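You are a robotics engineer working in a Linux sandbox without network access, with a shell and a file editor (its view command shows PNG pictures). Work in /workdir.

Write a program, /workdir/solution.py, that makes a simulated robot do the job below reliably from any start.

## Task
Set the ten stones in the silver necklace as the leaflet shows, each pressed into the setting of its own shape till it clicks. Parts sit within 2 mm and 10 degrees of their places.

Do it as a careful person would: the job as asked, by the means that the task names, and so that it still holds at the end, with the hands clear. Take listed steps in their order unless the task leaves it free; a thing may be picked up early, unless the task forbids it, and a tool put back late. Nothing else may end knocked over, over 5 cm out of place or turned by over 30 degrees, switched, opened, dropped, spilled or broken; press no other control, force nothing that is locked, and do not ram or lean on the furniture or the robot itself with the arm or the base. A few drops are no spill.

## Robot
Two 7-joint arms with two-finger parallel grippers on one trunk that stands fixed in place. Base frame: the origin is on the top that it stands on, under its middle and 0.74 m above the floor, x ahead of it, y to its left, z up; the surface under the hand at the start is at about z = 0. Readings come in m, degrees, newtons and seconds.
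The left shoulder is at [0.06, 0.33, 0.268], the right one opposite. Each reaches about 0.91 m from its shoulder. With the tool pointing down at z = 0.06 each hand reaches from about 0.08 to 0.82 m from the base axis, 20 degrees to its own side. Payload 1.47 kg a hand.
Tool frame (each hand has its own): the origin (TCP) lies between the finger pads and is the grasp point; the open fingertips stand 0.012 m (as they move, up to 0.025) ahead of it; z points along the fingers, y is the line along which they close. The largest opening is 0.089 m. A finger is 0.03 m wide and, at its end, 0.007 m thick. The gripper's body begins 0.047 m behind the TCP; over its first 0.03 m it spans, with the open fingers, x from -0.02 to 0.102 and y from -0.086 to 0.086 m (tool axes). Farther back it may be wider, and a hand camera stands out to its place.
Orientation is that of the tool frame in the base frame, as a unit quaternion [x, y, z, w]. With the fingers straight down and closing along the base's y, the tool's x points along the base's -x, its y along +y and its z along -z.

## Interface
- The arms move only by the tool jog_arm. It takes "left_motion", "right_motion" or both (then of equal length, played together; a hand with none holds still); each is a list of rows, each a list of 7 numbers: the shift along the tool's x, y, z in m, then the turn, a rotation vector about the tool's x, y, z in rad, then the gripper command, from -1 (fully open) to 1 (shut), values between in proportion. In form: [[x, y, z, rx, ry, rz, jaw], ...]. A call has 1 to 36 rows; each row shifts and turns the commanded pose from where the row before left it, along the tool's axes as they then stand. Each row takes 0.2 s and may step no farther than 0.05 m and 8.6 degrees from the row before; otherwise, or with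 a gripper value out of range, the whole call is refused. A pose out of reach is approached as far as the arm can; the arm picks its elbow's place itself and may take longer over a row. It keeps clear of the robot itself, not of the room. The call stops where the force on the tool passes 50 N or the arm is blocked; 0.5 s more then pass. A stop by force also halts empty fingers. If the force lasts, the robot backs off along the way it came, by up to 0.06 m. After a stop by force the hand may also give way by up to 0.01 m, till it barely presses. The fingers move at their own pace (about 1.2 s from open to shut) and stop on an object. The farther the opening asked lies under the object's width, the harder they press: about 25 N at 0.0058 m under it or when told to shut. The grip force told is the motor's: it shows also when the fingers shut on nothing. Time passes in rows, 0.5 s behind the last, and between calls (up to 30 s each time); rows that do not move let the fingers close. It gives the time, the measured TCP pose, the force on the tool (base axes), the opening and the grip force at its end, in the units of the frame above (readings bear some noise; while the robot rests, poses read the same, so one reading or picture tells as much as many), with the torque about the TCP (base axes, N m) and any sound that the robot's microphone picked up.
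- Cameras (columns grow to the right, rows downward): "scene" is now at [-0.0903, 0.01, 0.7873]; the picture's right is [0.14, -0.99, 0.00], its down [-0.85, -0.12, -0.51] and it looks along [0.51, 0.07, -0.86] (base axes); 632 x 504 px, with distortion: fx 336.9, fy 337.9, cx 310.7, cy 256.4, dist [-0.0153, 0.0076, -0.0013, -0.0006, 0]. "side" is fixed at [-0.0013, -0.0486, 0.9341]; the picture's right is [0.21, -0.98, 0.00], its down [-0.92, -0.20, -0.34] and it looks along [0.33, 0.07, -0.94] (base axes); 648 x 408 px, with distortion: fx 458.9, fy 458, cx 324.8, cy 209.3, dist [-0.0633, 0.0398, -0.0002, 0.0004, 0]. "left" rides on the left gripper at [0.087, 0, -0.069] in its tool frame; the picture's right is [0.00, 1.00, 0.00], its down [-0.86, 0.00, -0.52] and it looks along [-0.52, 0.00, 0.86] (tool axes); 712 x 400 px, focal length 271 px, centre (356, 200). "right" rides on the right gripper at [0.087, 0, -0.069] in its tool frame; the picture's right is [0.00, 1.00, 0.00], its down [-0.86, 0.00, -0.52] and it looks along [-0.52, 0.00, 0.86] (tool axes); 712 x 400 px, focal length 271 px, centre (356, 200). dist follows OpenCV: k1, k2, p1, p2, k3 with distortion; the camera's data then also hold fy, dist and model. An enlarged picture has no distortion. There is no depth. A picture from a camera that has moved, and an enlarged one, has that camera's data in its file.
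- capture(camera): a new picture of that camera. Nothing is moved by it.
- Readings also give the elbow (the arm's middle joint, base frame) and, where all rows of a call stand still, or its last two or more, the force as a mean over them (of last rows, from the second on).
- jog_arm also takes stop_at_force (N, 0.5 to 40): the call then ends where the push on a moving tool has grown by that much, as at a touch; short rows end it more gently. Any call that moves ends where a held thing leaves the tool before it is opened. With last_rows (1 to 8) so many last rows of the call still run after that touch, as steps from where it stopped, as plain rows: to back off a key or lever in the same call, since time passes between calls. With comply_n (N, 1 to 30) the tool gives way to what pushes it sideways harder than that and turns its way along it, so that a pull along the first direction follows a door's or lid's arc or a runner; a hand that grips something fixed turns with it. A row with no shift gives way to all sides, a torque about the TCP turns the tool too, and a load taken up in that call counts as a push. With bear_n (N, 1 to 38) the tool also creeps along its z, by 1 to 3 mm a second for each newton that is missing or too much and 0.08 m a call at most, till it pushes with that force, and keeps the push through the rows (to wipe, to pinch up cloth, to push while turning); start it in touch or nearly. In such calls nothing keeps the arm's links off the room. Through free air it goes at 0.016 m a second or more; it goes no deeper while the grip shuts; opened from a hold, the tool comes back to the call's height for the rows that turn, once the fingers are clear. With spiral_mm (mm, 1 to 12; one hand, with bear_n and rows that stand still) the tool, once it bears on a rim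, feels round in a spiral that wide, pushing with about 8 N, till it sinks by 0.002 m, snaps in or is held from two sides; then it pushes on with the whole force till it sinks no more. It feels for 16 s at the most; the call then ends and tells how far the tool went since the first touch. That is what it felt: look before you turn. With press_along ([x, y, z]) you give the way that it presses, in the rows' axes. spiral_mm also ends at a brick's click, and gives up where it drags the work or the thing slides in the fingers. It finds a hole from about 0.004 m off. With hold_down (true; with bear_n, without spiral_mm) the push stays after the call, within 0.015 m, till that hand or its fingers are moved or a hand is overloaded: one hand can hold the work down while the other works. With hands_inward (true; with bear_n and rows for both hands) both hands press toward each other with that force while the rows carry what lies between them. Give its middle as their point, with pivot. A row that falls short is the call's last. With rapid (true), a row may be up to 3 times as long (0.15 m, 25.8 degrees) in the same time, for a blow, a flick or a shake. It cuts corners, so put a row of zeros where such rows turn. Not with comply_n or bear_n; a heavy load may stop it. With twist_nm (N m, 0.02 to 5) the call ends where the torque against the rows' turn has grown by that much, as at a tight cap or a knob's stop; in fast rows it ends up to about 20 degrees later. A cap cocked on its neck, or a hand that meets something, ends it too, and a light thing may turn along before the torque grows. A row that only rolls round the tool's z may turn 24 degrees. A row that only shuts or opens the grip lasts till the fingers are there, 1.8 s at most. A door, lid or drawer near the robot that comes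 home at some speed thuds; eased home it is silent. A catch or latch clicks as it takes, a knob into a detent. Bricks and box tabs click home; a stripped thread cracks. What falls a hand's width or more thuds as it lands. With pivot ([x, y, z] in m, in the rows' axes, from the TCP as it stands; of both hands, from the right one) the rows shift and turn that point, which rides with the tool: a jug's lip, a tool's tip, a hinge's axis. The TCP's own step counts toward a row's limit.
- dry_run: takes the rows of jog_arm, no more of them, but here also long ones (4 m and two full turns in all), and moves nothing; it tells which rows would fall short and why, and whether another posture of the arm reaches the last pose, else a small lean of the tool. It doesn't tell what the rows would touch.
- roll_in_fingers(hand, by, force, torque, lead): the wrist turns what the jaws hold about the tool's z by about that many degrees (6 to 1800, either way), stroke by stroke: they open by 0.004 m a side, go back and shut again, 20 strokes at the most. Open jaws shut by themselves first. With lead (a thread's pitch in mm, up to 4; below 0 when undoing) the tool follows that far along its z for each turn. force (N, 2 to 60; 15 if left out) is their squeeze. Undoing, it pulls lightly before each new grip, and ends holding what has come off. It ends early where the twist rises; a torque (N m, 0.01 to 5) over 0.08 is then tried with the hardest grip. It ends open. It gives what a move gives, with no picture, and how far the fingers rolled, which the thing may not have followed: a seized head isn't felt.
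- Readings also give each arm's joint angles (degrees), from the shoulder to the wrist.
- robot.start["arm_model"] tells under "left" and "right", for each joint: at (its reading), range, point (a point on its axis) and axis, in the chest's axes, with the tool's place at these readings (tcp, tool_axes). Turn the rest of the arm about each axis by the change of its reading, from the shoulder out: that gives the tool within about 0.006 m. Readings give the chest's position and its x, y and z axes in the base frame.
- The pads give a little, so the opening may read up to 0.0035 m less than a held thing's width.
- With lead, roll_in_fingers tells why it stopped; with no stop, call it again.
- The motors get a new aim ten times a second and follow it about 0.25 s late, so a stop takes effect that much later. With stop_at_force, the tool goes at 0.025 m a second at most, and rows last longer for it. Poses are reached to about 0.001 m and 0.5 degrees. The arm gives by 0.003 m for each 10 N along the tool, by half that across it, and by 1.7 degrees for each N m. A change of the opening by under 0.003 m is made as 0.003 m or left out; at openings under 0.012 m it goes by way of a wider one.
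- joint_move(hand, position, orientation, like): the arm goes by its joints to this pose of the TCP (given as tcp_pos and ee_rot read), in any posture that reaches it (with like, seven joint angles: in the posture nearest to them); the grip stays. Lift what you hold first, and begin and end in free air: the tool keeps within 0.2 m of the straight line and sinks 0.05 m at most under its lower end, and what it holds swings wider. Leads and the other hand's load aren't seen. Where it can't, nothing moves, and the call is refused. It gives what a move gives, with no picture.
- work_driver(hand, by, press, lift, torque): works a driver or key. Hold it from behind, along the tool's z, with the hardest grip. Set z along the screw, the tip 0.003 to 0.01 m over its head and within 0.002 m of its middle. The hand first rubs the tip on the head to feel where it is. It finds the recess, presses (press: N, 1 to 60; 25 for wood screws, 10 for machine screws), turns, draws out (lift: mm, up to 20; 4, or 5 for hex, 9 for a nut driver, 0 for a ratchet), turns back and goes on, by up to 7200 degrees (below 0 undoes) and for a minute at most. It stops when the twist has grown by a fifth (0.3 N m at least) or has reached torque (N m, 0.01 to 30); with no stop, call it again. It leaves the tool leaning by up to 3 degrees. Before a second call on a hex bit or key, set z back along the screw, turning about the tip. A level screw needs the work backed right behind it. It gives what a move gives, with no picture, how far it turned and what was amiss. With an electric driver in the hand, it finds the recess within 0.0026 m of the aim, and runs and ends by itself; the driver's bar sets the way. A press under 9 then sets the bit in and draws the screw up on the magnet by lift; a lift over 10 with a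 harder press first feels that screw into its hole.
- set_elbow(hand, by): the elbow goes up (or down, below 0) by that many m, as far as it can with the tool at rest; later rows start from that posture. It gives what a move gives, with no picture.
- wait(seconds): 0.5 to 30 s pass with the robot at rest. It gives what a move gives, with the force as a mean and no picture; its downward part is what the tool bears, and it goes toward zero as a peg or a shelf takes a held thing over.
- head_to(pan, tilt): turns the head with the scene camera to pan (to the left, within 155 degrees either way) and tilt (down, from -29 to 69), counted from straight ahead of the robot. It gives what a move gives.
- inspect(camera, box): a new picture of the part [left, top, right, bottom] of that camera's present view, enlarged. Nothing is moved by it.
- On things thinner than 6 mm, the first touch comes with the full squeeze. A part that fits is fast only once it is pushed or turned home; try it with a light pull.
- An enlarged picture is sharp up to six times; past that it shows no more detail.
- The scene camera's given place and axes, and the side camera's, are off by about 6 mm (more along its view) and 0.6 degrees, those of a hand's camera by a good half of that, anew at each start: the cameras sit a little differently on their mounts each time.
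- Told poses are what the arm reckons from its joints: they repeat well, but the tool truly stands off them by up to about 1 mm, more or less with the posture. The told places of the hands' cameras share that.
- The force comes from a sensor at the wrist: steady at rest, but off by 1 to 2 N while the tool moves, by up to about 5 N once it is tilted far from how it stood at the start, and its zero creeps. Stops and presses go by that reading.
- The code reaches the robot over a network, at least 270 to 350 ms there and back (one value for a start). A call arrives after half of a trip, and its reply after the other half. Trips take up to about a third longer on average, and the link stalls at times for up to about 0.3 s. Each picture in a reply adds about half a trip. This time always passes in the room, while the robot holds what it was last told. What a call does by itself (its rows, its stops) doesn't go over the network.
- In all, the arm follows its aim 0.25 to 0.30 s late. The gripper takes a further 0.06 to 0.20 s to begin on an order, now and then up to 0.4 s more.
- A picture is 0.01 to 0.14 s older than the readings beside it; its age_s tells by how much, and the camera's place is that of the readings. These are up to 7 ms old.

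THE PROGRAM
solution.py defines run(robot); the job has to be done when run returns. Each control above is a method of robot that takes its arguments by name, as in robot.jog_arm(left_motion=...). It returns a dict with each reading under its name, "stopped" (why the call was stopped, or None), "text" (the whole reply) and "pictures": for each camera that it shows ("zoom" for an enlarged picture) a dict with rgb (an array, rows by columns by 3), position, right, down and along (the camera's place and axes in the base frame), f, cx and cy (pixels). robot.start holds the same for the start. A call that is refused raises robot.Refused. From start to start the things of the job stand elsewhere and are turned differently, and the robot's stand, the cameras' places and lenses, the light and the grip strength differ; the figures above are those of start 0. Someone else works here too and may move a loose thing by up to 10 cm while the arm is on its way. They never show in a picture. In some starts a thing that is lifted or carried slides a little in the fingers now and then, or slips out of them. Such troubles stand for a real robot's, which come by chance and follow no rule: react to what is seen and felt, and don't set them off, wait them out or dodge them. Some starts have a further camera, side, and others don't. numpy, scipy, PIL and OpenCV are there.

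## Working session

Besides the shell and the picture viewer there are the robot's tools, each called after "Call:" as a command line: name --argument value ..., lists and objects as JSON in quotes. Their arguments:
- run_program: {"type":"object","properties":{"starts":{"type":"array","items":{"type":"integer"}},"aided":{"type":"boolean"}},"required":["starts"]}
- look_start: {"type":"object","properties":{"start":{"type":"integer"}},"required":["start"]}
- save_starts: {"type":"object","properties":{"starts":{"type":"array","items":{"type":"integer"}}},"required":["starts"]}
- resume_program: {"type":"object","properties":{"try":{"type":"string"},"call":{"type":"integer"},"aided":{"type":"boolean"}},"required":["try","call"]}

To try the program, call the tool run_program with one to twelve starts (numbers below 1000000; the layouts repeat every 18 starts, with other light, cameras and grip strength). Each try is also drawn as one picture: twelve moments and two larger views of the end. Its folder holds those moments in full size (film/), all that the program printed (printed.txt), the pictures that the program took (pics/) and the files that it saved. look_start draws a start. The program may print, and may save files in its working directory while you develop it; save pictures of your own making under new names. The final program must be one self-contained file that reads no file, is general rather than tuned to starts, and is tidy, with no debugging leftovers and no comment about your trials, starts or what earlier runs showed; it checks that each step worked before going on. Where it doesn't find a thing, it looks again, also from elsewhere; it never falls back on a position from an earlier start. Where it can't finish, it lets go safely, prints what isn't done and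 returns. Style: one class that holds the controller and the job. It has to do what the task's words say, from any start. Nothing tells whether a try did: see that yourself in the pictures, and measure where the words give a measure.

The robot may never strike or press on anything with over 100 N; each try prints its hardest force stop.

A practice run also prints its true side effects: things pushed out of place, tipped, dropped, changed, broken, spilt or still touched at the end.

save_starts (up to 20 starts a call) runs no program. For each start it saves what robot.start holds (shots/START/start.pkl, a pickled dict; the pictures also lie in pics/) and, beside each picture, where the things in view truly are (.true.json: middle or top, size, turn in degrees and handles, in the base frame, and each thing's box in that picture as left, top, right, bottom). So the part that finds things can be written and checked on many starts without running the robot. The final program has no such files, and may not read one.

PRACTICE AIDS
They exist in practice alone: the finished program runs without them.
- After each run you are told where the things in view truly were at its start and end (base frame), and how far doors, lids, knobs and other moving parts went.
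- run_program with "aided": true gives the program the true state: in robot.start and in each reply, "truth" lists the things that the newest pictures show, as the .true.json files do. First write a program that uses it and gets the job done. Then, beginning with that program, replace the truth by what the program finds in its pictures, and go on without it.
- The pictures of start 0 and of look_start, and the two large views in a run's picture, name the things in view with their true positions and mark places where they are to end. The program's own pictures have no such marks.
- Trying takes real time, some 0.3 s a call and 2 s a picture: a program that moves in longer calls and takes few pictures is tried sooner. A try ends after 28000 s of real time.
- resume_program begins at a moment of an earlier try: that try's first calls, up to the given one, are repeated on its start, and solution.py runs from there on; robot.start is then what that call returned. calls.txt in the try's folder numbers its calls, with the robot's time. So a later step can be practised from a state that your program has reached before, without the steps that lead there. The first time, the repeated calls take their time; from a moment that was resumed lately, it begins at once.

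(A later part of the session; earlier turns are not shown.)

```bash
cd /workdir && cat parts/00_head.py parts/10_motion.py parts/20_camera.py
```

```text
"""Sets ten stones in a silver necklace. Lengths are in metres and angles in radians."""
import heapq
from types import SimpleNamespace as Record

import cv2
import numpy as np
from scipy.ndimage import gaussian_filter1d, map_coordinates
from scipy.optimize import least_squares
from scipy.spatial import ConvexHull
from scipy.spatial.transform import Rotation

MM = 1e-3
DEG = np.pi / 180
UP = np.array([0.0, 0.0, 1.0])
HANDS = ("right", "left")

# The gripper, in the tool frame.
FULL_OPENING = 0.0888
TIP = 25.4 * MM
SHUT_TIP = 24.5 * MM
FINGER_HALF_WIDTH = 15 * MM
FINGER_THICKNESS = 7 * MM
CAMERA_PLACE = np.array([0.087, 0.0, -0.069])
TOOL_CORNERS = MM * np.array(
    [(x, side * y, z) for side in (1, -1) for x, y, z in (
        (14, 28, 24.5), (-14, 28, 24.5), (14, 64, -42), (-14, 64, -42), (-24, 60, -53),
        (60, 30, -47), (104, 28, -60), (112, 28, -100), (-55, 30, -85), (-55, 30, -122))])
TRAVEL_HEIGHT = 0.081
JOINT_WEIGHTS = np.array([1, 1, 1, 1, 0.7, 0.7, 0.4])
JAW_GAP = 3 * MM
EMPTY_GRIP = 8 * MM

# Where a thing lies along the tool's x and y, and how high the tool stands, for each kind of view.
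WIDE_VIEW = [(-0.02, 0), (0.04, 0), (-0.02, 0.08), (-0.02, -0.08), (-0.1, 0)], 0.24
TOP_VIEW = [(0.04, 0), (0.08, 0), (0.04, 0.08), (0.04, -0.08), (0.13, 0)], 0.12
SIDE_VIEW = [(-0.04, 0.125), (-0.04, -0.125)], TRAVEL_HEIGHT

ATTEMPTS = 20
DETOUR_COST = 12
# Each press, in newtons, and how far the tool is eased toward its shoulder, as the arm gives outward under load.
PRESSES = ((27, 4 * MM), (35, 1.2 * MM))


def unit(vector):
    return vector / np.linalg.norm(vector, axis=-1, keepdims=True)


def turn(vector):
    """The rotation matrix of a rotation vector."""
    return Rotation.from_rotvec(vector).as_matrix()


def pointing_down(yaw, pitch=0.0):
    """Tool axes with the fingers down and the camera on the side that yaw points to; pitch raises that side."""
    return turn(yaw * UP) @ np.diag([1.0, -1.0, -1.0]) @ turn([0, pitch, 0])


def stands(target, offsets, height):
    """Upright tool poses at one height from which a target lies at one of the offsets along the tool's x and y."""
    return [(np.r_[target[:2] - tool[:2, :2] @ offset, height], tool)
            for tool in map(pointing_down, np.arange(0, 360, 15) * DEG) for offset in offsets]


def above(pose):
    """A pose, raised if need be till the whole gripper is clear of the work."""
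    place, tool = pose
    return place + max(0, TRAVEL_HEIGHT - SHUT_TIP - place[2] - (TOOL_CORNERS @ tool[2]).min()) * UP, tool


def wrap(angle):
    return (angle + np.pi) % (2 * np.pi) - np.pi


def oval(long, short):
    angles = np.linspace(0, 2 * np.pi, 48, endpoint=False)
    return np.c_[long * np.cos(angles), short * np.sin(angles)]


def hull(points):
    """The corners of the convex hull, anticlockwise."""
    return points[ConvexHull(points).vertices]


def spread(corners, count):
    """Evenly spaced points round a convex outline, and its outward normals there."""
    sides = np.roll(corners, -1, 0) - corners
    lengths = np.linalg.norm(sides, axis=1)
    ends = np.cumsum(lengths)
    along = (np.arange(count) + 0.5) * ends[-1] / count
    side = np.searchsorted(ends, along)
    points = corners[side] + sides[side] * (1 - (ends[side] - along) / lengths[side])[:, None]
    return points, unit(sides[side, ::-1] * [1, -1])


def kind_of_stone(name, outline, crown, peak, turns, colour, places):
    """A stone is a straight wall on a flat base, under a crown: rings (height, size) that shrink toward x = peak.

    Its x runs from the pendant to the clasp once it is set, and it looks the same after each of so many turns.
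    Its colour is the logarithm of red and of blue over green."""
    outline, peak = hull(np.array(outline, float)) * MM, np.array([peak * MM, 0])
    rings = [(0, 1 - FOOT / np.abs(outline[:, 1]).max()), (FOOT, 1)] + [(z * MM, size) for z, size in crown]
    corners = np.vstack([np.c_[peak + size * (outline - peak), np.full(len(outline), z)] for z, size in rings])
    solid = ConvexHull(corners)
    edges = []
    for face, neighbours in enumerate(solid.neighbors):
        for other in neighbours[neighbours > face]:
            start, end = corners[np.intersect1d(solid.simplices[face], solid.simplices[other])]
            faces, count = solid.equations[[face, other], :3], int(np.linalg.norm(end - start) / (1.2 * MM)) + 1
            if faces[0] @ faces[1] < 0.9999:
                edges += [(start + (end - start) * (i + 0.5) / count, (end - start) / count, *faces) for i in range(count)]
    middle = np.r_[(outline.min(0) + outline.max(0)) / 2, rings[-1][0] / 2]
    return Record(name=name, outline=outline, wall=rings[2][0], height=rings[-1][0], turns=turns,
                  colour=np.array(colour), corners=corners, faces=solid.equations, triangles=solid.simplices, edges=np.array(edges), middle=middle,
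                  radius=np.linalg.norm(outline - middle[:2], axis=1).max(),
                  places=[np.array([x, y, 0]) * MM for x, y in places])


def dome(wall, height):
    return [(wall + up * (height - wall), size) for up, size in ((0, 1), (0.35, 0.91), (0.65, 0.74), (0.88, 0.46), (1, 0.12))]


# The stones in the leaflet's order, with the places of their settings on the necklace's board.
FOOT = 0.3 * MM
KINDS = [
    kind_of_stone("turquoise", oval(15.5, 11.5), dome(7.6, 14), 0, 2, (-1.1, -0.03), [(-54.05, 0)]),
    kind_of_stone("amber", [*oval(9, 9), (17.7, 1), (17.7, -1)], dome(7.8, 13), 3, 1, (0.62, -1.5), [(-100.49, 0)]),
    kind_of_stone("amethyst", oval(11, 8), dome(8, 12), 0, 2, (0.65, 1.0), [(-43.17, 38.17), (-43.17, -38.17)]),
    kind_of_stone("jade", [(x * a, y * b) for x in (1, -1) for y in (1, -1) for a, b in ((8, 5.6), (5.6, 8))],
                  [(8, 1), (11, 0.62)], 0, 4, (-1.0, -0.9), [(-23.14, 64.77), (-23.14, -64.77)]),
    kind_of_stone("lapis", oval(9, 9)[4::8], [(8.3, 1), (12, 0.62)], 0, 6, (-0.4, 1.1), [(4.15, 81.38), (4.15, -81.38)]),
    kind_of_stone("carnelian", oval(7, 7), dome(8.2, 12), 0, 48, (1.5, -0.25), [(35.3, 87.2), (35.3, -87.2)]),
]

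# The necklace on its board: the collar lies between two ellipses, given by their middles and half axes.
BOARD_HALF = np.array([122.5, 125]) * MM
COLLAR_EDGES = MM * np.array([[(36.0, 0), (67.05, 74.02)], [(31.46, 0), (106.36, 101.82)]])
BOARD_TOP = 20 * MM
COLLAR_TOP = 21 * MM
SEAT = 22.8 * MM
RIM_TOP = 24.8 * MM
PAD_HALF = np.array([87.5, 62.5]) * MM
PAD_TOP = 8 * MM
LEVELS = np.array([0, PAD_TOP, BOARD_TOP, SEAT])
RESTING_PLACES = MM * np.array([(30, 0, 0), (12, 35, 0), (12, -35, 0), (55, 32, 0), (55, -32, 0)]) + BOARD_TOP * UP
SQUARE = np.array([[1, 1], [-1, 1], [-1, -1], [1, -1]])


class Setback(Exception):
    """A step did not work; the job looks again and goes on from what it finds."""


class NecklaceSetter:
    def __init__(self, robot):
        self.robot = robot
        self.state = robot.start
        self.height_error = dict.fromkeys(HANDS, 0.0)
        self.arms = {hand: self.read_arm(hand) for hand in HANDS}
        self.aim = {hand: self.pose(hand) for hand in HANDS}
        self.opening = dict.fromkeys(HANDS, FULL_OPENING)
        self.mount = {}
        self.white = {}
        self.busy_hand = None
        self.room = None
        self.necklace = None
        self.pads = {}
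        self.spots = []
        self.false_spots = []
        self.parked = {}
        self.unreached = {hand: [] for hand in HANDS}
        self.held = None
        self.clicked = False
        self.random = np.random.default_rng(0)
        self.variety = 0
        self.settings = [Record(kind=kind, place=place, done=False, presses=0)
                         for kind in KINDS for place in kind.places]

    # ------------------------------------------------------------------ kinematics

    def read_arm(self, hand):
        model = self.state["arm_model"][hand]
        chest, origin = np.array(self.state["chest axes"]).T, np.array(self.state["chest position"])
        axes = unit(np.array(model["axis"]) @ chest.T)
        return Record(
            at=np.radians(model["at"]), limits=np.radians(model["range"]), axes=axes,
            skew=np.array([np.cross(np.eye(3), axis) for axis in axes]),
            points=np.array(model["point"]) @ chest.T + origin, tcp=chest @ model["tcp"] + origin,
            tool=Rotation.from_matrix(chest @ np.array(model["tool_axes"]).T).as_matrix())

    def pose(self, hand):
        return (self.state[hand + "_tcp_pos"] - self.height_error[hand] * UP,
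                Rotation.from_quat(self.state[hand + "_ee_rot"]).as_matrix())

    def joints(self, hand):
        return np.radians(self.state[hand + "_joint angles"])

    def forward(self, hand, postures):
        """For each posture: the tool's place and axes, and a point and the axis of each joint."""
        arm = self.arms[hand]
        change = (np.atleast_2d(postures) - arm.at)[..., None, None]
        count = len(change)
        rotation, shift = np.tile(np.eye(3), (count, 1, 1)), np.zeros((count, 3))
        points, axes = np.zeros((2, count, 7, 3))
        for i, skew in enumerate(arm.skew):
            points[:, i], axes[:, i] = rotation @ arm.points[i] + shift, rotation @ arm.axes[i]
            rotation = rotation @ (np.eye(3) + np.sin(change[:, i]) * skew + (1 - np.cos(change[:, i])) * (skew @ skew))
            shift = points[:, i] - rotation @ arm.points[i]
        return rotation @ arm.tcp + shift, rotation @ arm.tool, points, axes

    def inverse(self, hand, places, tools, seeds):
        """Postures near the seeds that reach the poses, and which of them truly do."""
        postures = np.array(seeds, float, ndmin=2)
        low, high = self.arms[hand].limits.T
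        for _ in range(20):
            place, tool, points, axes = self.forward(hand, postures)
            miss = np.hstack([places - place, 0.3 * Rotation.from_matrix(tools @ tool.transpose(0, 2, 1)).as_rotvec()])
            if np.abs(miss).max() < 0.02 * MM:
                break
            jacobian = np.concatenate([np.cross(axes, place[:, None] - points), 0.3 * axes], 2)
            damped = jacobian.transpose(0, 2, 1) @ jacobian + 1e-4 * np.eye(6)
            step = (jacobian @ np.linalg.solve(damped, miss[..., None]))[..., 0]
            postures += step / np.maximum(1, np.abs(step).max(1, keepdims=True) / 0.5)
            postures[:, :6] = np.clip(postures[:, :6], low[:6] + 15 * DEG, high[:6] - 15 * DEG)
        return postures, np.linalg.norm(miss, axis=1) < 0.5 * MM

    def body(self, hand, postures):
        """The moving part of the arm as balls: their middles for each posture, and their radii."""
        place, tool, points, axes = self.forward(hand, postures)
        shoulder, upper, elbow, wrist, flange = (points[:, i] for i in (1, 2, 3, 5, 6))
        bend = wrist + axes[:, 4] * ((elbow - wrist) * axes[:, 4]).sum(1, keepdims=True)
        balls = [((shoulder + upper) / 2, 0.08), (upper, 0.08), (elbow, 0.095), (bend, 0.08),
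                 ((2 * bend + wrist) / 3, 0.065), ((bend + 2 * wrist) / 3, 0.065), (wrist, 0.08),
                 (flange - 0.097 * tool[..., 2], 0.06), (flange, 0.048)]
        middles = np.concatenate([np.stack([middle for middle, _ in balls], 1),
                                  place[:, None] + TOOL_CORNERS @ tool.transpose(0, 2, 1)], 1)
        return middles, np.r_[[radius for _, radius in balls], np.zeros(len(TOOL_CORNERS))]

    def clearance(self, hand, postures):
        """For each posture, the room that is left beyond the safety margins."""
        middles, radii = self.body(hand, postures)
        x, y, z = np.moveaxis(middles, 2, 0)
        link = radii > 0
        ahead = self.room.leaflet_foot - middles[..., :2] @ self.room.leaflet_normal
        leaflet = np.maximum(0.88 * (ahead + 0.53 * z), z - 0.275)
        mast_foot = np.maximum(np.hypot(x, y) - 0.055, z - 0.07)
        mast_plate = np.linalg.norm(middles - np.clip(middles, (-0.11, -0.025, 0.07), (0.08, 0.025, 0.105)), axis=2)
        mast_post = np.hypot(x - np.clip(x, -0.1, -0.01 - 0.1 * np.maximum(z - 0.1, 0)), y) - 0.03
        gaps = [self.room.wall - y - 0.025, ahead + 0.19, leaflet - 0.008 - 0.012 * link,
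                np.where(link, z - 0.04, 1.0), mast_foot - 0.02, mast_plate - 0.015, mast_post - 0.02]
        for name, arm in self.arms.items():
            column = np.maximum(np.hypot(x - arm.points[0, 0], y - arm.points[0, 1]) - 0.085, z - 0.36)
            gaps.append(np.where((name != hand) | (np.arange(len(radii)) > 5), column, 1.0))
            if name != hand:
                others, sizes = self.body(name, self.parked.get(name, self.joints(name)))
                apart = np.linalg.norm(middles[:, :, None] - others[0], axis=3) - sizes
                gaps.append(apart.min(2) - 0.04)
        return (np.min(gaps, 0) - radii).min(1)

    def strain(self, hand, postures):
        """How awkward each posture is; infinite where it is not safe."""
        limits = self.arms[hand].limits
        reach = (postures - limits.mean(1)) / (np.diff(limits)[:, 0] / 2)
        room = self.clearance(hand, postures)
        cost = (2 * (reach ** 6).sum(1) + 0.15 * postures[:, 2] ** 2 + 0.15 * postures[:, 4] ** 2
                + 2 * np.maximum(0, 35 * DEG - postures[:, 3]) + 3 * np.maximum(0, 1 - room / 0.04) ** 2)
        return np.where((room > 0) & (np.abs(postures[:, 6]) < 150 * DEG), cost, np.inf)

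    def postures_for(self, hand, poses):
        """For each pose, the best posture above it from which it is reached, and what it costs to go there."""
        places, tools = (np.array(part) for part in zip(*poses))
        arm, now = self.arms[hand], self.joints(hand)
        offset = places - 0.2 * tools[..., 2] - arm.points[0]
        bearing = np.arctan2(offset[:, 1], offset[:, 0])
        swivels = np.radians([-100, -75, -50, -25, 0, 25, 50, 75, 100])
        seeds = np.tile([0, -10 * DEG, 0, 110 * DEG, 0, 80 * DEG, 0], (len(poses), len(swivels) + 1, 1))
        seeds[:, 1:, 0] = arm.axes[0, 2] * bearing[:, None] - swivels
        seeds[:, 1:, 2] = swivels
        seeds[:, 0] = now
        each, seeds = seeds.shape[1], seeds.reshape(-1, 7)
        highs = np.repeat([above(pose)[0] for pose in poses], each, 0)
        places, tools = places.repeat(each, 0), tools.repeat(each, 0)
        _, facing, _, axes = self.forward(hand, seeds)
        seeds[:, 6] += (Rotation.from_matrix(tools @ facing.transpose(0, 2, 1)).as_rotvec() * axes[:, 6]).sum(1)
        postures, reached = self.inverse(hand, places, tools, seeds)
        postures[:, 6] = wrap(postures[:, 6])
        cost = np.where(reached, self.strain(hand, postures), np.inf)
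        low = np.isfinite(cost) & (highs[:, 2] > places[:, 2])
        if low.any():
            postures[low], reached = self.inverse(hand, highs[low], tools[low], postures[low])
            cost[low] = np.maximum(cost[low], np.where(reached, self.strain(hand, postures[low]), np.inf))
        for place, tool in self.unreached[hand]:
            cost += 20 * ((np.linalg.norm(highs - place, axis=1) < 0.03) & ((tools * tool).sum((1, 2)) > 2.8))
        cost = (cost + 0.5 * np.linalg.norm((postures - now) * JOINT_WEIGHTS, axis=1)).reshape(-1, each)
        best = cost.argmin(1) + each * np.arange(len(poses))
        return postures[best], cost.min(1) + self.variety * self.random.random(len(poses))

    def leg(self, hand, start, end):
        """Short joint moves that lead from one posture to another clear of everything, or None."""
        count = int(np.abs(end - start)[:6].max() / (30 * DEG)) + 1
        stops = np.linspace(start, end, count + 1)
        places, tools = self.forward(hand, stops)[:2]
        places[:, 2] = np.linspace(places[0, 2], places[-1, 2], count + 1)
        level, reached = self.inverse(hand, places, tools, stops)
        stops[reached] = level[reached]
        path = np.concatenate([np.linspace(a, b, 16) for a, b in zip(stops, stops[1:])])
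        room = self.clearance(hand, path)
        middles, radii = self.body(hand, path)
        lowest = (middles[..., 2] - radii).min(1)
        if room.min() < min(room[0], 0) - 4 * MM or lowest.min() < min(lowest[0] - MM, 0.046):
            return None
        return list(stops[1:])

    def detours(self, hand, start, end):
        """Safe postures for a way to lead over: both ends drawn in and up, and others all round."""
        places, tools = self.forward(hand, [start, end])[:2]
        inward = unit(np.array([0.2, 0, 0]) - places * [1, 0.3, 0])
        places = np.vstack([places + lift * UP + draw * inward
                            for lift, draw in ((0.03, 0), (0.06, 0.05), (0.12, 0), (0.12, 0.1), (0.25, 0.05))])
        raised, reached = self.inverse(hand, places, np.tile(tools, (5, 1, 1)), [start, end] * 5)
        strays = np.linspace(start, end, 300) + self.random.normal(0, 30 * DEG, (300, 7))
        places, tools = self.forward(hand, strays)[:2]
        strays = strays[(places[:, 2] > 0.12) & (tools[:, 2, 2] < -0.3) & (self.strain(hand, strays) < 4)]
        raised = raised[reached & (self.clearance(hand, raised) > 0)]
        return np.vstack([raised, self.random.permutation(strays)[:40]])

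    def route(self, hand, goal):
        """Short joint moves to a posture: straight if that way is free, else by a short detour; or None."""
        now = self.joints(hand)
        straight = self.leg(hand, now, goal)
        if straight:
            return straight
        nodes = np.vstack([now, goal, self.detours(hand, now, goal)])
        lengths = np.linalg.norm((nodes[:, None] - nodes) * JOINT_WEIGHTS, axis=2) + 0.2
        lengths[1, 1] = 0
        ways, untried = {}, [(0, 0, 0, 0)]
        while untried and 1 not in ways:
            _, length, start, end = heapq.heappop(untried)
            stops = None if end in ways else self.leg(hand, nodes[start], nodes[end]) if end else []
            if stops is not None:
                ways[end] = ways.get(start, []) + stops
                for other, step in enumerate(lengths[end]):
                    heapq.heappush(untried, (length + step + 1.5 * lengths[other, 1], length + step, end, other))
        return ways.get(1)

    # ---------------------------------------------------------------------- moving

    def travel(self, hand, poses, penalties=0.0):
        """Goes through free air to the handiest of the poses, or above it if it is low, and tells which one."""
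        postures, cost = self.postures_for(hand, poses)
        cost = cost + penalties
        for index in np.argsort(cost)[:min(5, np.isfinite(cost).sum())]:
            stops = self.route(hand, postures[index])
            if stops and self.follow(hand, stops, above(poses[index])):
                return index
            self.unreached[hand].append(above(poses[index]))
        raise Setback(f"the {hand} arm finds no free way")

    def follow(self, hand, stops, goal):
        poses = list(zip(*self.forward(hand, stops)[:2]))
        poses[-1] = goal
        for posture, (place, tool) in zip(stops, poses):
            try:
                self.state = self.robot.joint_move(
                    hand=hand, position=(place + self.height_error[hand] * UP).tolist(),
                    orientation=Rotation.from_matrix(tool).as_quat().tolist(), like=np.degrees(posture).tolist())
            except self.robot.Refused:
                return False
            self.aim[hand] = self.pose(hand) if self.state["stopped"] else (place, tool)
            if self.state["stopped"]:
                raise Setback(f"the {hand} arm was stopped: {self.state['stopped']}")
        return True

    def jog(self, hand, rows, **options):
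        jaw = float(np.clip(1 - 2 * self.opening[hand] / FULL_OPENING, -1, 1))
        rows = [[*map(float, row), jaw] for row in rows]
        self.state = self.robot.jog_arm(**{hand + "_motion": rows}, **options)
        self.clicked |= any("heard" in line and ("snap" in line or "click" in line)
                            for line in self.state["text"].splitlines())
        return self.state["stopped"]

    def glide(self, hand, place, tool=None, step=0.03, **options):
        """A short straight move. Tells why it was stopped, if it was."""
        start, facing = self.aim[hand]
        tool = facing if tool is None else tool
        spin = Rotation.from_matrix(facing.T @ tool).as_rotvec()
        count = min(int(max(np.linalg.norm(place - start) / step, np.linalg.norm(spin) / (7 * DEG))) + 1, 36)
        rows = [[*(facing @ turn(spin * i / count)).T @ (place - start) / count, *spin / count] for i in range(count)]
        stopped = self.jog(hand, rows, **options)
        self.aim[hand] = self.pose(hand) if stopped else (np.array(place), tool)
        return stopped

    def steer(self, hand, place, tool=None, force=3):
        """A slow move that makes up for the tool's lag behind its aim. Tells if it ended at a touch."""
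        lag = (self.aim[hand][0] - self.pose(hand)[0]) * [1, 1, 0]
        return self.glide(hand, place + lag, tool, step=4 * MM, stop_at_force=force)

    def rise(self, hand):
        place = above(self.aim[hand])[0]
        if place[2] > self.aim[hand][0][2] + 0.1 * MM:
            self.glide(hand, place, step=0.012)

    def set_opening(self, hand, opening):
        self.opening[hand] = opening
        self.jog(hand, np.zeros((1, 6)))

    def park(self, hand):
        """Takes the hand up and to its own side, out of the other's way and of the head's view."""
        side = np.sign(self.arms[hand].points[0, 1])
        spots = [(0.33, side * y, z) for y in (0.5, 0.42, 0.36) for z in (0.5, 0.42)]
        poses = [(np.array(spot), pointing_down(yaw)) for spot in spots for yaw in np.radians([-45, 0, 45])]
        self.travel(hand, poses, np.array([-10 * abs(place[1]) - 3 * place[2] for place, _ in poses]))
        self.parked[hand] = self.joints(hand)

    def use(self, hand):
        """Makes this hand the working one and parks the other."""
        if self.busy_hand not in (None, hand):
            self.park(self.busy_hand)
        self.busy_hand = hand

    # --------------------------------------------------------------------- cameras

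    def view(self, picture, hand=None):
        """A picture with its camera's data; a hand camera's place is corrected by its measured mount."""
        axes = Rotation.from_matrix(np.array([picture["right"], picture["down"], picture["along"]]).T).as_matrix()
        place = picture["position"] - self.height_error.get(hand, 0) * UP
        view = Record(rgb=np.asarray(picture["rgb"]), told=(place, axes), hand=hand,
                      focal=np.array([picture["f"], picture.get("fy", picture["f"])]),
                      centre=np.array([picture["cx"], picture["cy"]]), dist=picture.get("dist"))
        if hand:
            view.grip, view.opening = self.pose(hand), self.state[hand + "_width"]
        return self.mounted(view, self.mount.get(hand, np.zeros(6)))

    @staticmethod
    def mounted(view, mount):
        place, axes = view.told
        view.place, view.axes = place + axes @ mount[:3], axes @ turn(mount[3:])
        return view

    @staticmethod
    def project(view, points):
        """Pixel columns and rows of points; the middle of the first pixel is (0, 0)."""
        local = (points - view.place) @ view.axes
        flat = local[..., :2] / np.maximum(local[..., 2:], 1e-3)
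        if view.dist is not None:
            k1, k2, p1, p2, k3 = view.dist
            x, y = np.moveaxis(flat, -1, 0)
            r = np.minimum(x * x + y * y, 2.5)
            flat = flat * (1 + k1 * r + k2 * r ** 2 + k3 * r ** 3)[..., None] + np.stack(
                [2 * p1 * x * y + p2 * (r + 2 * x * x), p1 * (r + 2 * y * y) + 2 * p2 * x * y], -1)
        return view.centre + view.focal * flat - 0.5

    @staticmethod
    def rays(view, pixels):
        flat = (np.asarray(pixels) + 0.5 - view.centre) / view.focal
        return unit(np.concatenate([flat, np.ones_like(flat[..., :1])], -1) @ view.axes.T)

    def look(self, camera, middle, size):
        """An enlarged picture that shows a box of this size around a point."""
        hand = camera if camera in HANDS else None
        whole = self.view(self.robot.start["pictures"][camera], hand)
        if hand:
            place, tool = self.pose(hand)
            start_tool = Rotation.from_quat(self.robot.start[hand + "_ee_rot"]).as_matrix()
            whole.told = place + tool @ CAMERA_PLACE, tool @ start_tool.T @ whole.told[1]
            self.mounted(whole, self.mount.get(hand, np.zeros(6)))
        corners = self.project(whole, middle + np.array(size) * (np.indices((2, 2, 2)).reshape(3, -1).T - 0.5))
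        frame = np.array(whole.rgb.shape[1::-1])
        half = frame / 2 * np.clip((np.ptp(corners, axis=0) / frame).max(), 1 / 6, 1)
        centre = np.clip((corners.min(0) + corners.max(0)) / 2, half, frame - half)
        box = np.round([*(centre - half), *(centre + half)]).astype(int).tolist()
        return self.view(self.robot.inspect(camera=camera, box=box)["pictures"]["zoom"], hand)
```

```bash
cd /workdir && cat parts/25_room.py parts/30_necklace.py parts/40_stones.py
```

```text
    # -------------------------------------------------------------- what is around

    @staticmethod
    def outside(slab, points):
        """How far points lie outside a slab, seen from above; below zero inside it."""
        beyond = np.abs((points[..., :2] - slab.middle) @ turn(slab.yaw * UP)[:2, :2]) - slab.half
        return np.linalg.norm(np.maximum(beyond, 0), axis=-1) + np.minimum(beyond.max(-1), 0)

    def slabs(self):
        return [self.necklace, *self.pads.values()]

    def ground(self, points):
        """The height of the table, pad or board under points."""
        return np.max([np.where(self.outside(slab, points) < 0, slab.top, 0) for slab in self.slabs()], 0)

    def relief(self, middle, margin, spots):
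        """A function that tells how high the things within a margin of points stand, these loose stones too."""
        def outline(slab, corners):
            return slab.middle + corners @ turn(slab.yaw * UP)[:2, :2].T
        shapes = [(slab.top, outline(slab, slab.half * SQUARE)) for slab in self.slabs()]
        shapes += [(spot.at[2] + 9 * MM, spot.at[:2] + oval(1, 1) * (spot.kind.radius + 2 * MM)) for spot in spots]
        for setting in self.settings:
            edge = setting.kind.outline
            shapes.append((RIM_TOP, outline(self.necklace, setting.place[:2] + edge + 2 * MM * unit(edge))))
            if setting.done:
                shapes.append((SEAT + setting.kind.height, outline(self.necklace, setting.place[:2] + edge)))
        cell = max(0.5 * MM, margin / 8)
        half = round(0.2 / cell)
        heights = np.zeros((2 * half + 1,) * 2, np.float32)
        for top, corners in sorted(shapes, key=lambda shape: shape[0]):
            cv2.fillConvexPoly(heights, np.round((corners - middle[:2]) / cell + half).astype(np.int32), float(top))
        heights = cv2.dilate(heights, cv2.getStructuringElement(cv2.MORPH_ELLIPSE, (2 * round(margin / cell) + 1,) * 2))

        def height(points):
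            cells = np.clip(((points[..., :2] - middle[:2]) / cell + half + 0.5).astype(int), 0, 2 * half)
            return heights[cells[..., 1], cells[..., 0]]
        return height

    def stand_by(self, hand, poses, penalty):
        """Goes to one of the poses, minding a penalty on where the hand's camera then is."""
        self.travel(hand, poses, np.array([penalty(place + tool @ CAMERA_PLACE) for place, tool in poses]))

    def side_view(self, hand, target, earlier):
        """Goes to see a stone from the side: past the board and pads, and across the earlier side views."""
        def penalty(camera):
            line = target + np.linspace(0.008, 0.04, 17)[:, None] * unit(camera - target) - 0.006 * UP
            hidden = np.maximum(self.ground(line) - line[:, 2], 0).max()
            bearing = unit((camera - target)[:2])
            return 250 * hidden + sum(4 * (bearing @ unit((view.place - target)[:2])) ** 2 for view in earlier)
        self.stand_by(hand, stands(target, *SIDE_VIEW), penalty)

    # ---------------------------------------------------------------- the necklace

    def from_above(self, view, image, middle, reach, cell, height, fill=0):
        """An image redrawn on a level plane; rows run along x and columns along y. Also gives the cells' places."""
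        steps = np.arange(-round(reach / cell), round(reach / cell) + 1) * cell
        grid = np.stack(np.meshgrid(middle[0] + steps, middle[1] + steps, [height], indexing="ij"), -1)[:, :, 0]
        pixels = self.project(view, grid).astype(np.float32)
        return cv2.remap(image.astype(np.float32), pixels, None, cv2.INTER_LINEAR, borderValue=(fill,) * 3), grid

    @staticmethod
    def best_match(image, grid, pattern, yaws, allowed=True):
        """Where and how turned the image is highest on a pattern's +1 parts and lowest on its -1 parts."""
        cell = grid[1, 0, 0] - grid[0, 0, 0]
        steps = np.arange(-round(0.13 / cell), round(0.13 / cell) + 1) * cell
        points = np.stack(np.meshgrid(steps, steps, indexing="ij"), -1)
        found = []
        for yaw in yaws:
            signs = pattern(points @ turn(yaw * UP)[:2, :2])
            weights = (signs > 0) / np.sum(signs > 0) - (signs < 0) / np.sum(signs < 0)
            score = np.where(allowed, cv2.filter2D(image, -1, weights, borderType=cv2.BORDER_CONSTANT), -np.inf)
            at = np.unravel_index(score.argmax(), score.shape)
            found.append((score[at], grid[at][:2], yaw))
        return max(found, key=lambda match: match[0])

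    @staticmethod
    def collar_pattern(points):
        inner, outer = (np.linalg.norm((points - middle) / half, axis=-1) for middle, half in COLLAR_EDGES)
        collar = (inner > 1) & (outer < 1) & (points[..., 0] < 0.04)
        for kind in KINDS:
            for place in kind.places:
                collar &= np.linalg.norm((points - place[:2]) / np.abs(kind.outline).max(0), axis=-1) > 1.1
        board = ((inner < 1) | (outer > 1)) & (inner > 0.7) & (outer < 1.2) & (points[..., 0] < 0.04)
        return 1 * collar - 1 * board

    def match_necklace(self, view, middle, reach, cell, yaws):
        """The necklace as a bright collar on a dark board, to within about one cell."""
        grey, grid = self.from_above(view, view.rgb.mean(2), middle, reach + 0.13, cell, COLLAR_TOP, np.nan)
        level = np.nan_to_num(np.clip(np.log((grey + 5) / np.nanmean(grey + 5)), -0.6, 0.4))
        allowed = np.abs(grid[..., :2] - middle[:2]).max(-1) <= reach
        score, middle, yaw = self.best_match(level, grid, self.collar_pattern, yaws, allowed)
        return Record(middle=middle, yaw=yaw, half=BOARD_HALF, top=BOARD_TOP, rise=0.0, score=score)

    @staticmethod
    def placed(slab, points):
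        return points @ turn(slab.yaw * UP).T + [*slab.middle, slab.rise]

    @staticmethod
    def moved(slab, change):
        return Record(**{**vars(slab), "middle": slab.middle + change[:2], "rise": slab.rise + change[2],
                         "yaw": slab.yaw + change[3]})

    def behind_gripper(self, view, points):
        """Which points the fingers, or what they hold, hide from a hand's camera."""
        if view.hand is None:
            return np.zeros(len(points), bool)
        place, tool = view.grip
        camera, ends = (view.place - place) @ tool, (points - place) @ tool
        line = camera + np.linspace(0.3, 1, 80)[:, None, None] * (ends - camera)
        x, y, z = np.moveaxis(line, -1, 0)
        width = view.opening / 2 + 0.009 + np.clip(0.6 * (0.018 - z), 0, 0.06)
        fingers = (np.abs(x) < FINGER_HALF_WIDTH + MM) & (np.abs(y) < width) & (z < TIP + MM)
        if self.held:
            corners = self.solid(self.held)
            fingers |= ((line > corners.min(0) - 2 * MM) & (line < corners.max(0) + 2 * MM)).all(-1)
        return fingers.any(0)

    def find_edges(self, view, image, points, outward, reach, least):
        """Near each point of an outline, the place where the image rises most steeply outward."""
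        pixels = self.project(view, points)
        along = self.project(view, points + 0.1 * MM * np.cross(UP, outward)) - pixels
        across = self.project(view, points + 0.1 * MM * outward) - pixels
        normals = unit(along[:, ::-1] * [1, -1])
        normals *= np.sign((normals * across).sum(1, keepdims=True))
        span = max(3, reach * np.median(np.linalg.norm(along, axis=1)) / (0.1 * MM))
        steps = np.arange(-span, span, 0.25)
        lines = pixels[:, None] + steps[:, None] * normals[:, None]
        slope = gaussian_filter1d(map_coordinates(image, lines.T[::-1], order=1).T, 4, axis=1, order=1) * 4
        best = slope.argmax(1)
        found = ((lines > 0) & (lines < np.array(image.shape[::-1]) - 1)).all((1, 2))
        found &= (slope.max(1) > least) & (best > 1) & (best < len(steps) - 2) & ~self.behind_gripper(view, points)
        return found, (pixels + steps[best, None] * normals)[found], normals[found]

    def necklace_edges(self, view, necklace, reach):
        """The collar's edges and the empty settings' mouths: model points, pixels and normals."""
        camera = (view.place - [*necklace.middle, 0]) @ turn(necklace.yaw * UP)
        points, outward = [], []
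        for (middle, half), sign in zip(COLLAR_EDGES, (1, -1)):
            edge, normals = spread(oval(*half), 140)
            angles = np.arctan2(*(edge / half).T[::-1])
            keep = (np.abs(angles) > 88 * DEG) & (np.abs(angles) < 174 * DEG)
            points += [np.c_[half * np.c_[np.cos(angles), np.sin(angles)] + middle, np.full(140, COLLAR_TOP)][keep]]
            outward += [np.c_[sign * normals, np.zeros(140)][keep]]
        for setting in self.settings:
            if not setting.done:
                edge, normals = (np.c_[part, np.zeros(24)] for part in spread(setting.kind.outline, 24))
                sight = setting.place + edge + RIM_TOP * UP - camera
                facing = (sight * normals).sum(1, keepdims=True) / -sight[:, 2:]
                lip = np.where(facing > 0, 0.3 * MM * normals - 1.34 * MM * UP, 0.9 * MM * normals)
                keep = np.abs(facing[:, 0]) > 0.45
                points += [(setting.place + edge + RIM_TOP * UP + lip)[keep]]
                outward += [normals[keep]]
        points, outward = np.vstack(points), np.vstack(outward) @ turn(necklace.yaw * UP).T
        brightness = np.log(cv2.GaussianBlur(view.rgb.mean(2), (0, 0), 0.7) + 40)
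        found, pixels, normals = self.find_edges(view, brightness, self.placed(necklace, points), outward, reach, 0.04)
        return points[found], pixels, normals

    def edge_misses(self, view, slab, edges):
        """How many pixels the model lies off the edges, less the little that blur shifts them all."""
        points, pixels, normals = edges
        misses = ((self.project(view, self.placed(slab, points)) - pixels) * normals).sum(1)
        return misses - np.clip(np.clip(misses, -1, 2).sum() / max(len(misses), 1), 0, 0.8)

    def fit_slab(self, view, slab, find, reaches, doubt):
        """Shifts and turns a slab till its edges lie on those in the picture. Also gives the edges that agree."""
        change = np.zeros(4)
        for reach in reaches:
            edges = find(view, self.moved(slab, change), reach)
            change = least_squares(
                lambda guess: np.r_[self.edge_misses(view, self.moved(slab, guess), edges), guess / doubt],
                change, loss="soft_l1", f_scale=0.5, x_scale=doubt, max_nfev=20).x
        slab = self.moved(slab, change)
        agree = np.abs(self.edge_misses(view, slab, edges)) < 1.5
        return slab, tuple(part[agree] for part in edges)

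    def fit_necklace(self, view, reach):
        """The necklace as a hand's camera sees it, searched for this far from where it was last."""
        yaws = self.necklace.yaw + np.linspace(-1, 1, 2 * int(reach / 0.004) + 1) * min(4 * reach, 0.7)
        guesses = [self.necklace, self.match_necklace(view, self.necklace.middle, reach, 1.5 * MM, yaws)]
        necklace, edges = max((self.fit_slab(view, guess, self.necklace_edges, np.array([3, 2, 1, 0.6]) * MM,
                                             np.array([5 * MM, 5 * MM, 3 * MM, 3 * DEG])) for guess in guesses),
                              key=lambda fit: len(fit[1][0]))
        if len(edges[0]) < 30:
            raise Setback("the necklace's edges are not clear")
        return necklace, edges

    def solve_mount(self, views):
        """How a hand's camera truly sits on its mount, and the necklace's place, from several views of it."""
        fits = [self.fit_necklace(view, 0.03) for view in views]
        first = self.moved(fits[0][0], [0, 0, -fits[0][0].rise, 0])
        doubt = np.r_[[4 * MM] * 3, [0.4 * DEG] * 3, 0.02, 0.02, 0.3 * MM, 0.1,
                      [0.15 * MM, 0.15 * MM, 0.15 * MM, 0.05 * DEG] * len(views)]

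        def misses(guess):
            return np.concatenate([guess / doubt] + [
                0.3 * self.edge_misses(self.mounted(view, guess[:6]), self.moved(first, guess[6:10] + slack), edges)
                for view, (_, edges), slack in zip(views, fits, guess[10:].reshape(-1, 4))])
        solved = least_squares(misses, np.zeros(len(doubt)), x_scale=doubt, max_nfev=20)
        if np.median(np.abs(solved.fun[len(doubt):])) > 0.2:
            raise Setback("the views of the necklace do not agree")
        return solved.x[:6], self.moved(first, solved.x[6:10])

    def measure_white(self, view):
        """The colour cast of a camera, from the silver of the collar."""
        points = np.mgrid[-0.08:0.04:0.003, -0.11:0.11:0.003].reshape(2, -1).T
        points = points[self.collar_pattern(points) > 0]
        pixels = self.project(view, self.placed(self.necklace, np.c_[points, np.full(len(points), COLLAR_TOP)]))
        pixels = pixels[((pixels >= 0) & (pixels < view.rgb.shape[1::-1])).all(1)].astype(int)
        colours = view.rgb[pixels[:, 1], pixels[:, 0]]
        silver = np.median(colours[colours.sum(1) >= np.median(colours.sum(1))], 0)
        self.white[view.hand] = silver / silver[1]

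    # ------------------------------------------------------------------ the stones

    def chroma(self, view, blur):
        logs = np.log(cv2.GaussianBlur(view.rgb.astype(np.float32), (0, 0), blur) / self.white.get(view.hand, 1) + 6)
        return logs[..., ::2] - logs[..., 1:2]

    @staticmethod
    def share(chroma, kind):
        """How much of a stone's colour each pixel has: about 1 on the stone, 0 or less on the wood and the felt."""
        red, blue = np.moveaxis(chroma, -1, 0)
        along = chroma @ kind.colour / (kind.colour @ kind.colour)
        aside = np.abs(chroma @ (kind.colour[::-1] * [1, -1])) / (kind.colour @ kind.colour)
        share = along - 1.5 * np.maximum(aside - 0.15 * along, 0)
        if kind.name == "amber":
            return np.minimum(share, -blue - 0.35 * red - 0.3)
        if kind.name == "carnelian":
            return np.minimum(share, 0.7 * (red + 0.85 * blue))
        return share

    def outline_planes(self, view, kind, near, reach):
        """Planes through the camera that touch the stone's patch of colour, as normals and offsets; or None."""
        share = self.share(self.chroma(view, 1.2), kind)
        scale = view.focal[0] / ((near - view.place) @ view.axes[:, 2])
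        count, labels = cv2.connectedComponents(cv2.morphologyEx(
            (share > 0.2).astype(np.uint8), cv2.MORPH_OPEN, np.ones((3, 3), np.uint8)))
        rows, columns = np.indices(share.shape)
        column, row = self.project(view, near)
        closeness = np.exp(-((columns - column) ** 2 + (rows - row) ** 2) / (scale * (reach + kind.radius)) ** 2)
        strength = np.bincount(labels.ravel(), (closeness * (share > 0.4)).ravel(), count) / (scale * MM) ** 2
        strength[0] = 0
        if strength.max() < 12:
            return None
        patch = np.c_[columns[labels == strength.argmax()], rows[labels == strength.argmax()]]
        rim = cv2.convexHull(patch.astype(np.int32))[:, 0]
        sight = self.rays(view, patch.mean(0))
        across = unit(np.cross(sight, view.axes[:, 1]))
        angles = np.arange(0, 360, 7.5)[:, None] * DEG
        ways = np.cos(angles) * across + np.sin(angles) * np.cross(sight, across)
        rays = self.rays(view, rim)
        slopes = rays @ ways.T / (rays @ sight)[:, None]
        normals = unit(ways - slopes.max(0)[:, None] * sight)
        inside = ((rim > 1) & (rim < np.array(share.shape[::-1]) - 2)).all(1)[slopes.argmax(0)]
        return Record(normals=normals[inside], offsets=normals[inside] @ view.place, sight=sight, camera=view.place)

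    @staticmethod
    def shifted(stone, change):
        """The stone after a shift and a turn about its middle."""
        axes = turn(change[3:6]) @ stone.axes
        place = stone.place + change[:3] + (stone.axes - axes) @ stone.kind.middle
        return Record(kind=stone.kind, place=place, axes=axes)

    @staticmethod
    def middle(stone):
        return stone.place + stone.axes @ stone.kind.middle

    @staticmethod
    def solid(stone):
        return stone.place + stone.kind.corners @ stone.axes.T

    @staticmethod
    def extents(kind, axes, planes):
        """How far the whole stone reaches along each plane's normal, and how far its well-lit faces do."""
        reaches = planes.normals @ axes @ kind.corners.T
        facing = kind.faces[:, :3] @ axes.T
        lit = kind.triangles[(facing[:, 2] > 0.3) & (facing @ planes.sight < -0.3)].ravel()
        return reaches.max(1), reaches[:, np.unique(lit)].max(1, initial=-0.005)

    @staticmethod
    def patch_misses(whole, lit):
        """Faces that are seen at a glance or lie in shade lose their colour: a patch may end anywhere between."""
        def soft(gap, size):
            return size * np.sqrt(np.log1p((gap / size) ** 2)) / (0.4 * MM)
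        return np.concatenate([soft(np.minimum(whole, 0), 0.8 * MM) + soft(np.maximum(lit, 0), 0.5 * MM),
                               0.5 * soft(np.maximum(whole, 0), 0.3 * MM)], -1) * 0.5

    def rest_miss(self, stone):
        """How far the stone's lowest point is from what it may lie on, in parts of what may be expected."""
        lowest = self.solid(stone)[:, 2].min()
        return min((lowest - level for level in LEVELS), key=abs) / (0.5 * MM)

    def gradients(self, view):
        """The products of the slopes of a picture's log colours, summed over its channels."""
        logs = np.log(cv2.GaussianBlur(view.rgb.astype(np.float32), (0, 0), 1.3) + 8)
        down, right = np.gradient(logs, axis=(0, 1))
        return [(a * b).sum(2) for a, b in ((right, right), (right, down), (down, down))]

    def stone_edges(self, view, stone, reach):
        """The picture's edges nearest to the stone's outline and creases, and how strong they are."""
        points, steps, one, other = stone.kind.edges.transpose(1, 0, 2)
        sight = unit((view.place - stone.place) @ stone.axes - points)
        one_faces, other_faces = (one * sight).sum(1), (other * sight).sum(1)
        sharp = ((one * other).sum(1) < 0.85) | (np.abs(points[:, 2] - stone.kind.wall) < 1e-6)
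        crease = sharp & (np.minimum(one_faces, other_faces) > 0.15) & (np.abs(points[:, 2] - FOOT / 2) > FOOT / 4)
        shown = (one_faces * other_faces < 0) | crease
        points, world = points[shown], stone.place + points[shown] @ stone.axes.T
        pixels = self.project(view, world)
        along = self.project(view, world + steps[shown] @ stone.axes.T) - pixels
        normals = unit(along[:, ::-1] * [1, -1] + 1e-9)
        scale = view.focal[0] / ((stone.place - view.place) @ view.axes[:, 2])
        offsets = np.linspace(-1.5, 1.5, 31) * reach * scale
        lines = (pixels[:, None] + offsets[:, None] * normals[:, None]).transpose(2, 0, 1)[::-1]
        xx, xy, yy = (map_coordinates(product, lines, order=1) for product in view.gradients)
        x, y = normals.T[..., None]
        across = np.maximum(x * x * xx + 2 * x * y * xy + y * y * yy, 0)
        strength = np.tanh(np.maximum(np.sqrt(across) - np.sqrt(np.abs(xx + yy - across)), 0) / 0.06)
        strength *= np.exp(-0.5 * (offsets / (reach * scale)) ** 2)
        best = strength.argmax(1)
        lengths = np.linalg.norm(along, axis=1) / (scale * MM)
        return Record(points=points, pixels=pixels + offsets[best, None] * normals, normals=normals / scale,
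                      strength=strength.max(1), lengths=lengths)

    def fit_stone(self, stone, views, doubt, reaches, slack=0.3 * MM, resting=True):
        """The pose near this one that fits the colour patches and then the edges, within the given doubt.

        Each view may be off by about the slack. The result's misfit tells how well all of that agrees."""
        doubt = np.r_[doubt, np.full(3 * len(views), slack)]

        def trials(guess):
            change = guess * doubt
            return [self.shifted(stone, change[:6] + np.r_[give, 0, 0, 0]) for give in change[6:].reshape(-1, 3)]

        def misses(guess, edges):
            parts = [guess, [np.arcsinh(self.rest_miss(self.shifted(stone, guess * doubt))) * 2 * resting]]
            for trial, view in zip(trials(guess), views):
                base = view.planes.normals @ trial.place - view.planes.offsets
                whole, lit = self.extents(stone.kind, trial.axes, view.planes)
                parts.append(self.patch_misses(base + whole, base + lit))
            for trial, view, found in zip(trials(guess), views, edges):
                off = self.project(view, trial.place + found.points @ trial.axes.T) - found.pixels
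                off = (off * found.normals).sum(1) / (0.2 * MM)
                parts.append(0.6 * np.sqrt(found.strength * found.lengths * np.log1p(off ** 2)) * np.sign(off))
            return np.concatenate(parts)
        guess = least_squares(misses, np.zeros(len(doubt)), args=([],), max_nfev=12, ftol=1e-3).x
        for reach in reaches:
            edges = [self.stone_edges(view, trial, reach) for trial, view in zip(trials(guess), views)]
            guess = least_squares(misses, guess, args=(edges,), max_nfev=5, ftol=1e-3).x
        edges = [self.stone_edges(view, trial, 0.2 * MM) for trial, view in zip(trials(guess), views)]
        fitted = self.shifted(stone, guess * doubt)
        fitted.support = np.mean([np.average(found.strength, weights=found.lengths) for found in edges])
        fitted.patch = (misses(guess, []) ** 2).sum() / len(views)
        fitted.misfit = fitted.patch + 40 * (1 - fitted.support)
        fitted.trials = trials(guess)
        return fitted

    def likely_poses(self, kind, views):
        """The best pose for each way that a stone may lie, from upright to upside down."""
        normals = np.vstack([view.planes.normals for view in views])
        offsets = np.concatenate([view.planes.offsets for view in views])
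        rolls = np.arange(0, 360 / kind.turns, 15)
        poses = []
        for tilts in ([0], [20, 35], [50, 65], [90], [115, 135, 155], [180]):
            angles = [(heading, tilt, roll) for tilt in tilts for heading in range(0, 360, 15) for roll in rolls]
            axes = Rotation.from_euler("ZYZ", angles[:len(angles) if np.sin(tilts[0] * DEG) > 0.1 else 24 * len(rolls)],
                                       degrees=True).as_matrix()
            whole, lit = np.array([np.hstack([self.extents(kind, each, view.planes) for view in views])
                                   for each in axes]).transpose(1, 0, 2) - offsets
            places = -(whole + lit) / 2 @ np.linalg.pinv(normals).T
            for _ in range(8):
                base = places @ normals.T
                places -= (np.minimum(base + whole, 0) + np.maximum(base + lit, 0)) @ np.linalg.pinv(normals).T
            base = places @ normals.T
            best = (self.patch_misses(base + whole, base + lit) ** 2).sum(1).argmin()
            rough = Record(kind=kind, place=places[best], axes=axes[best])
            poses.append(self.fit_stone(rough, views, np.r_[[0.01] * 3, [0.3] * 3], np.array([0.8, 0.5, 0.3]) * MM))
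        return poses
```

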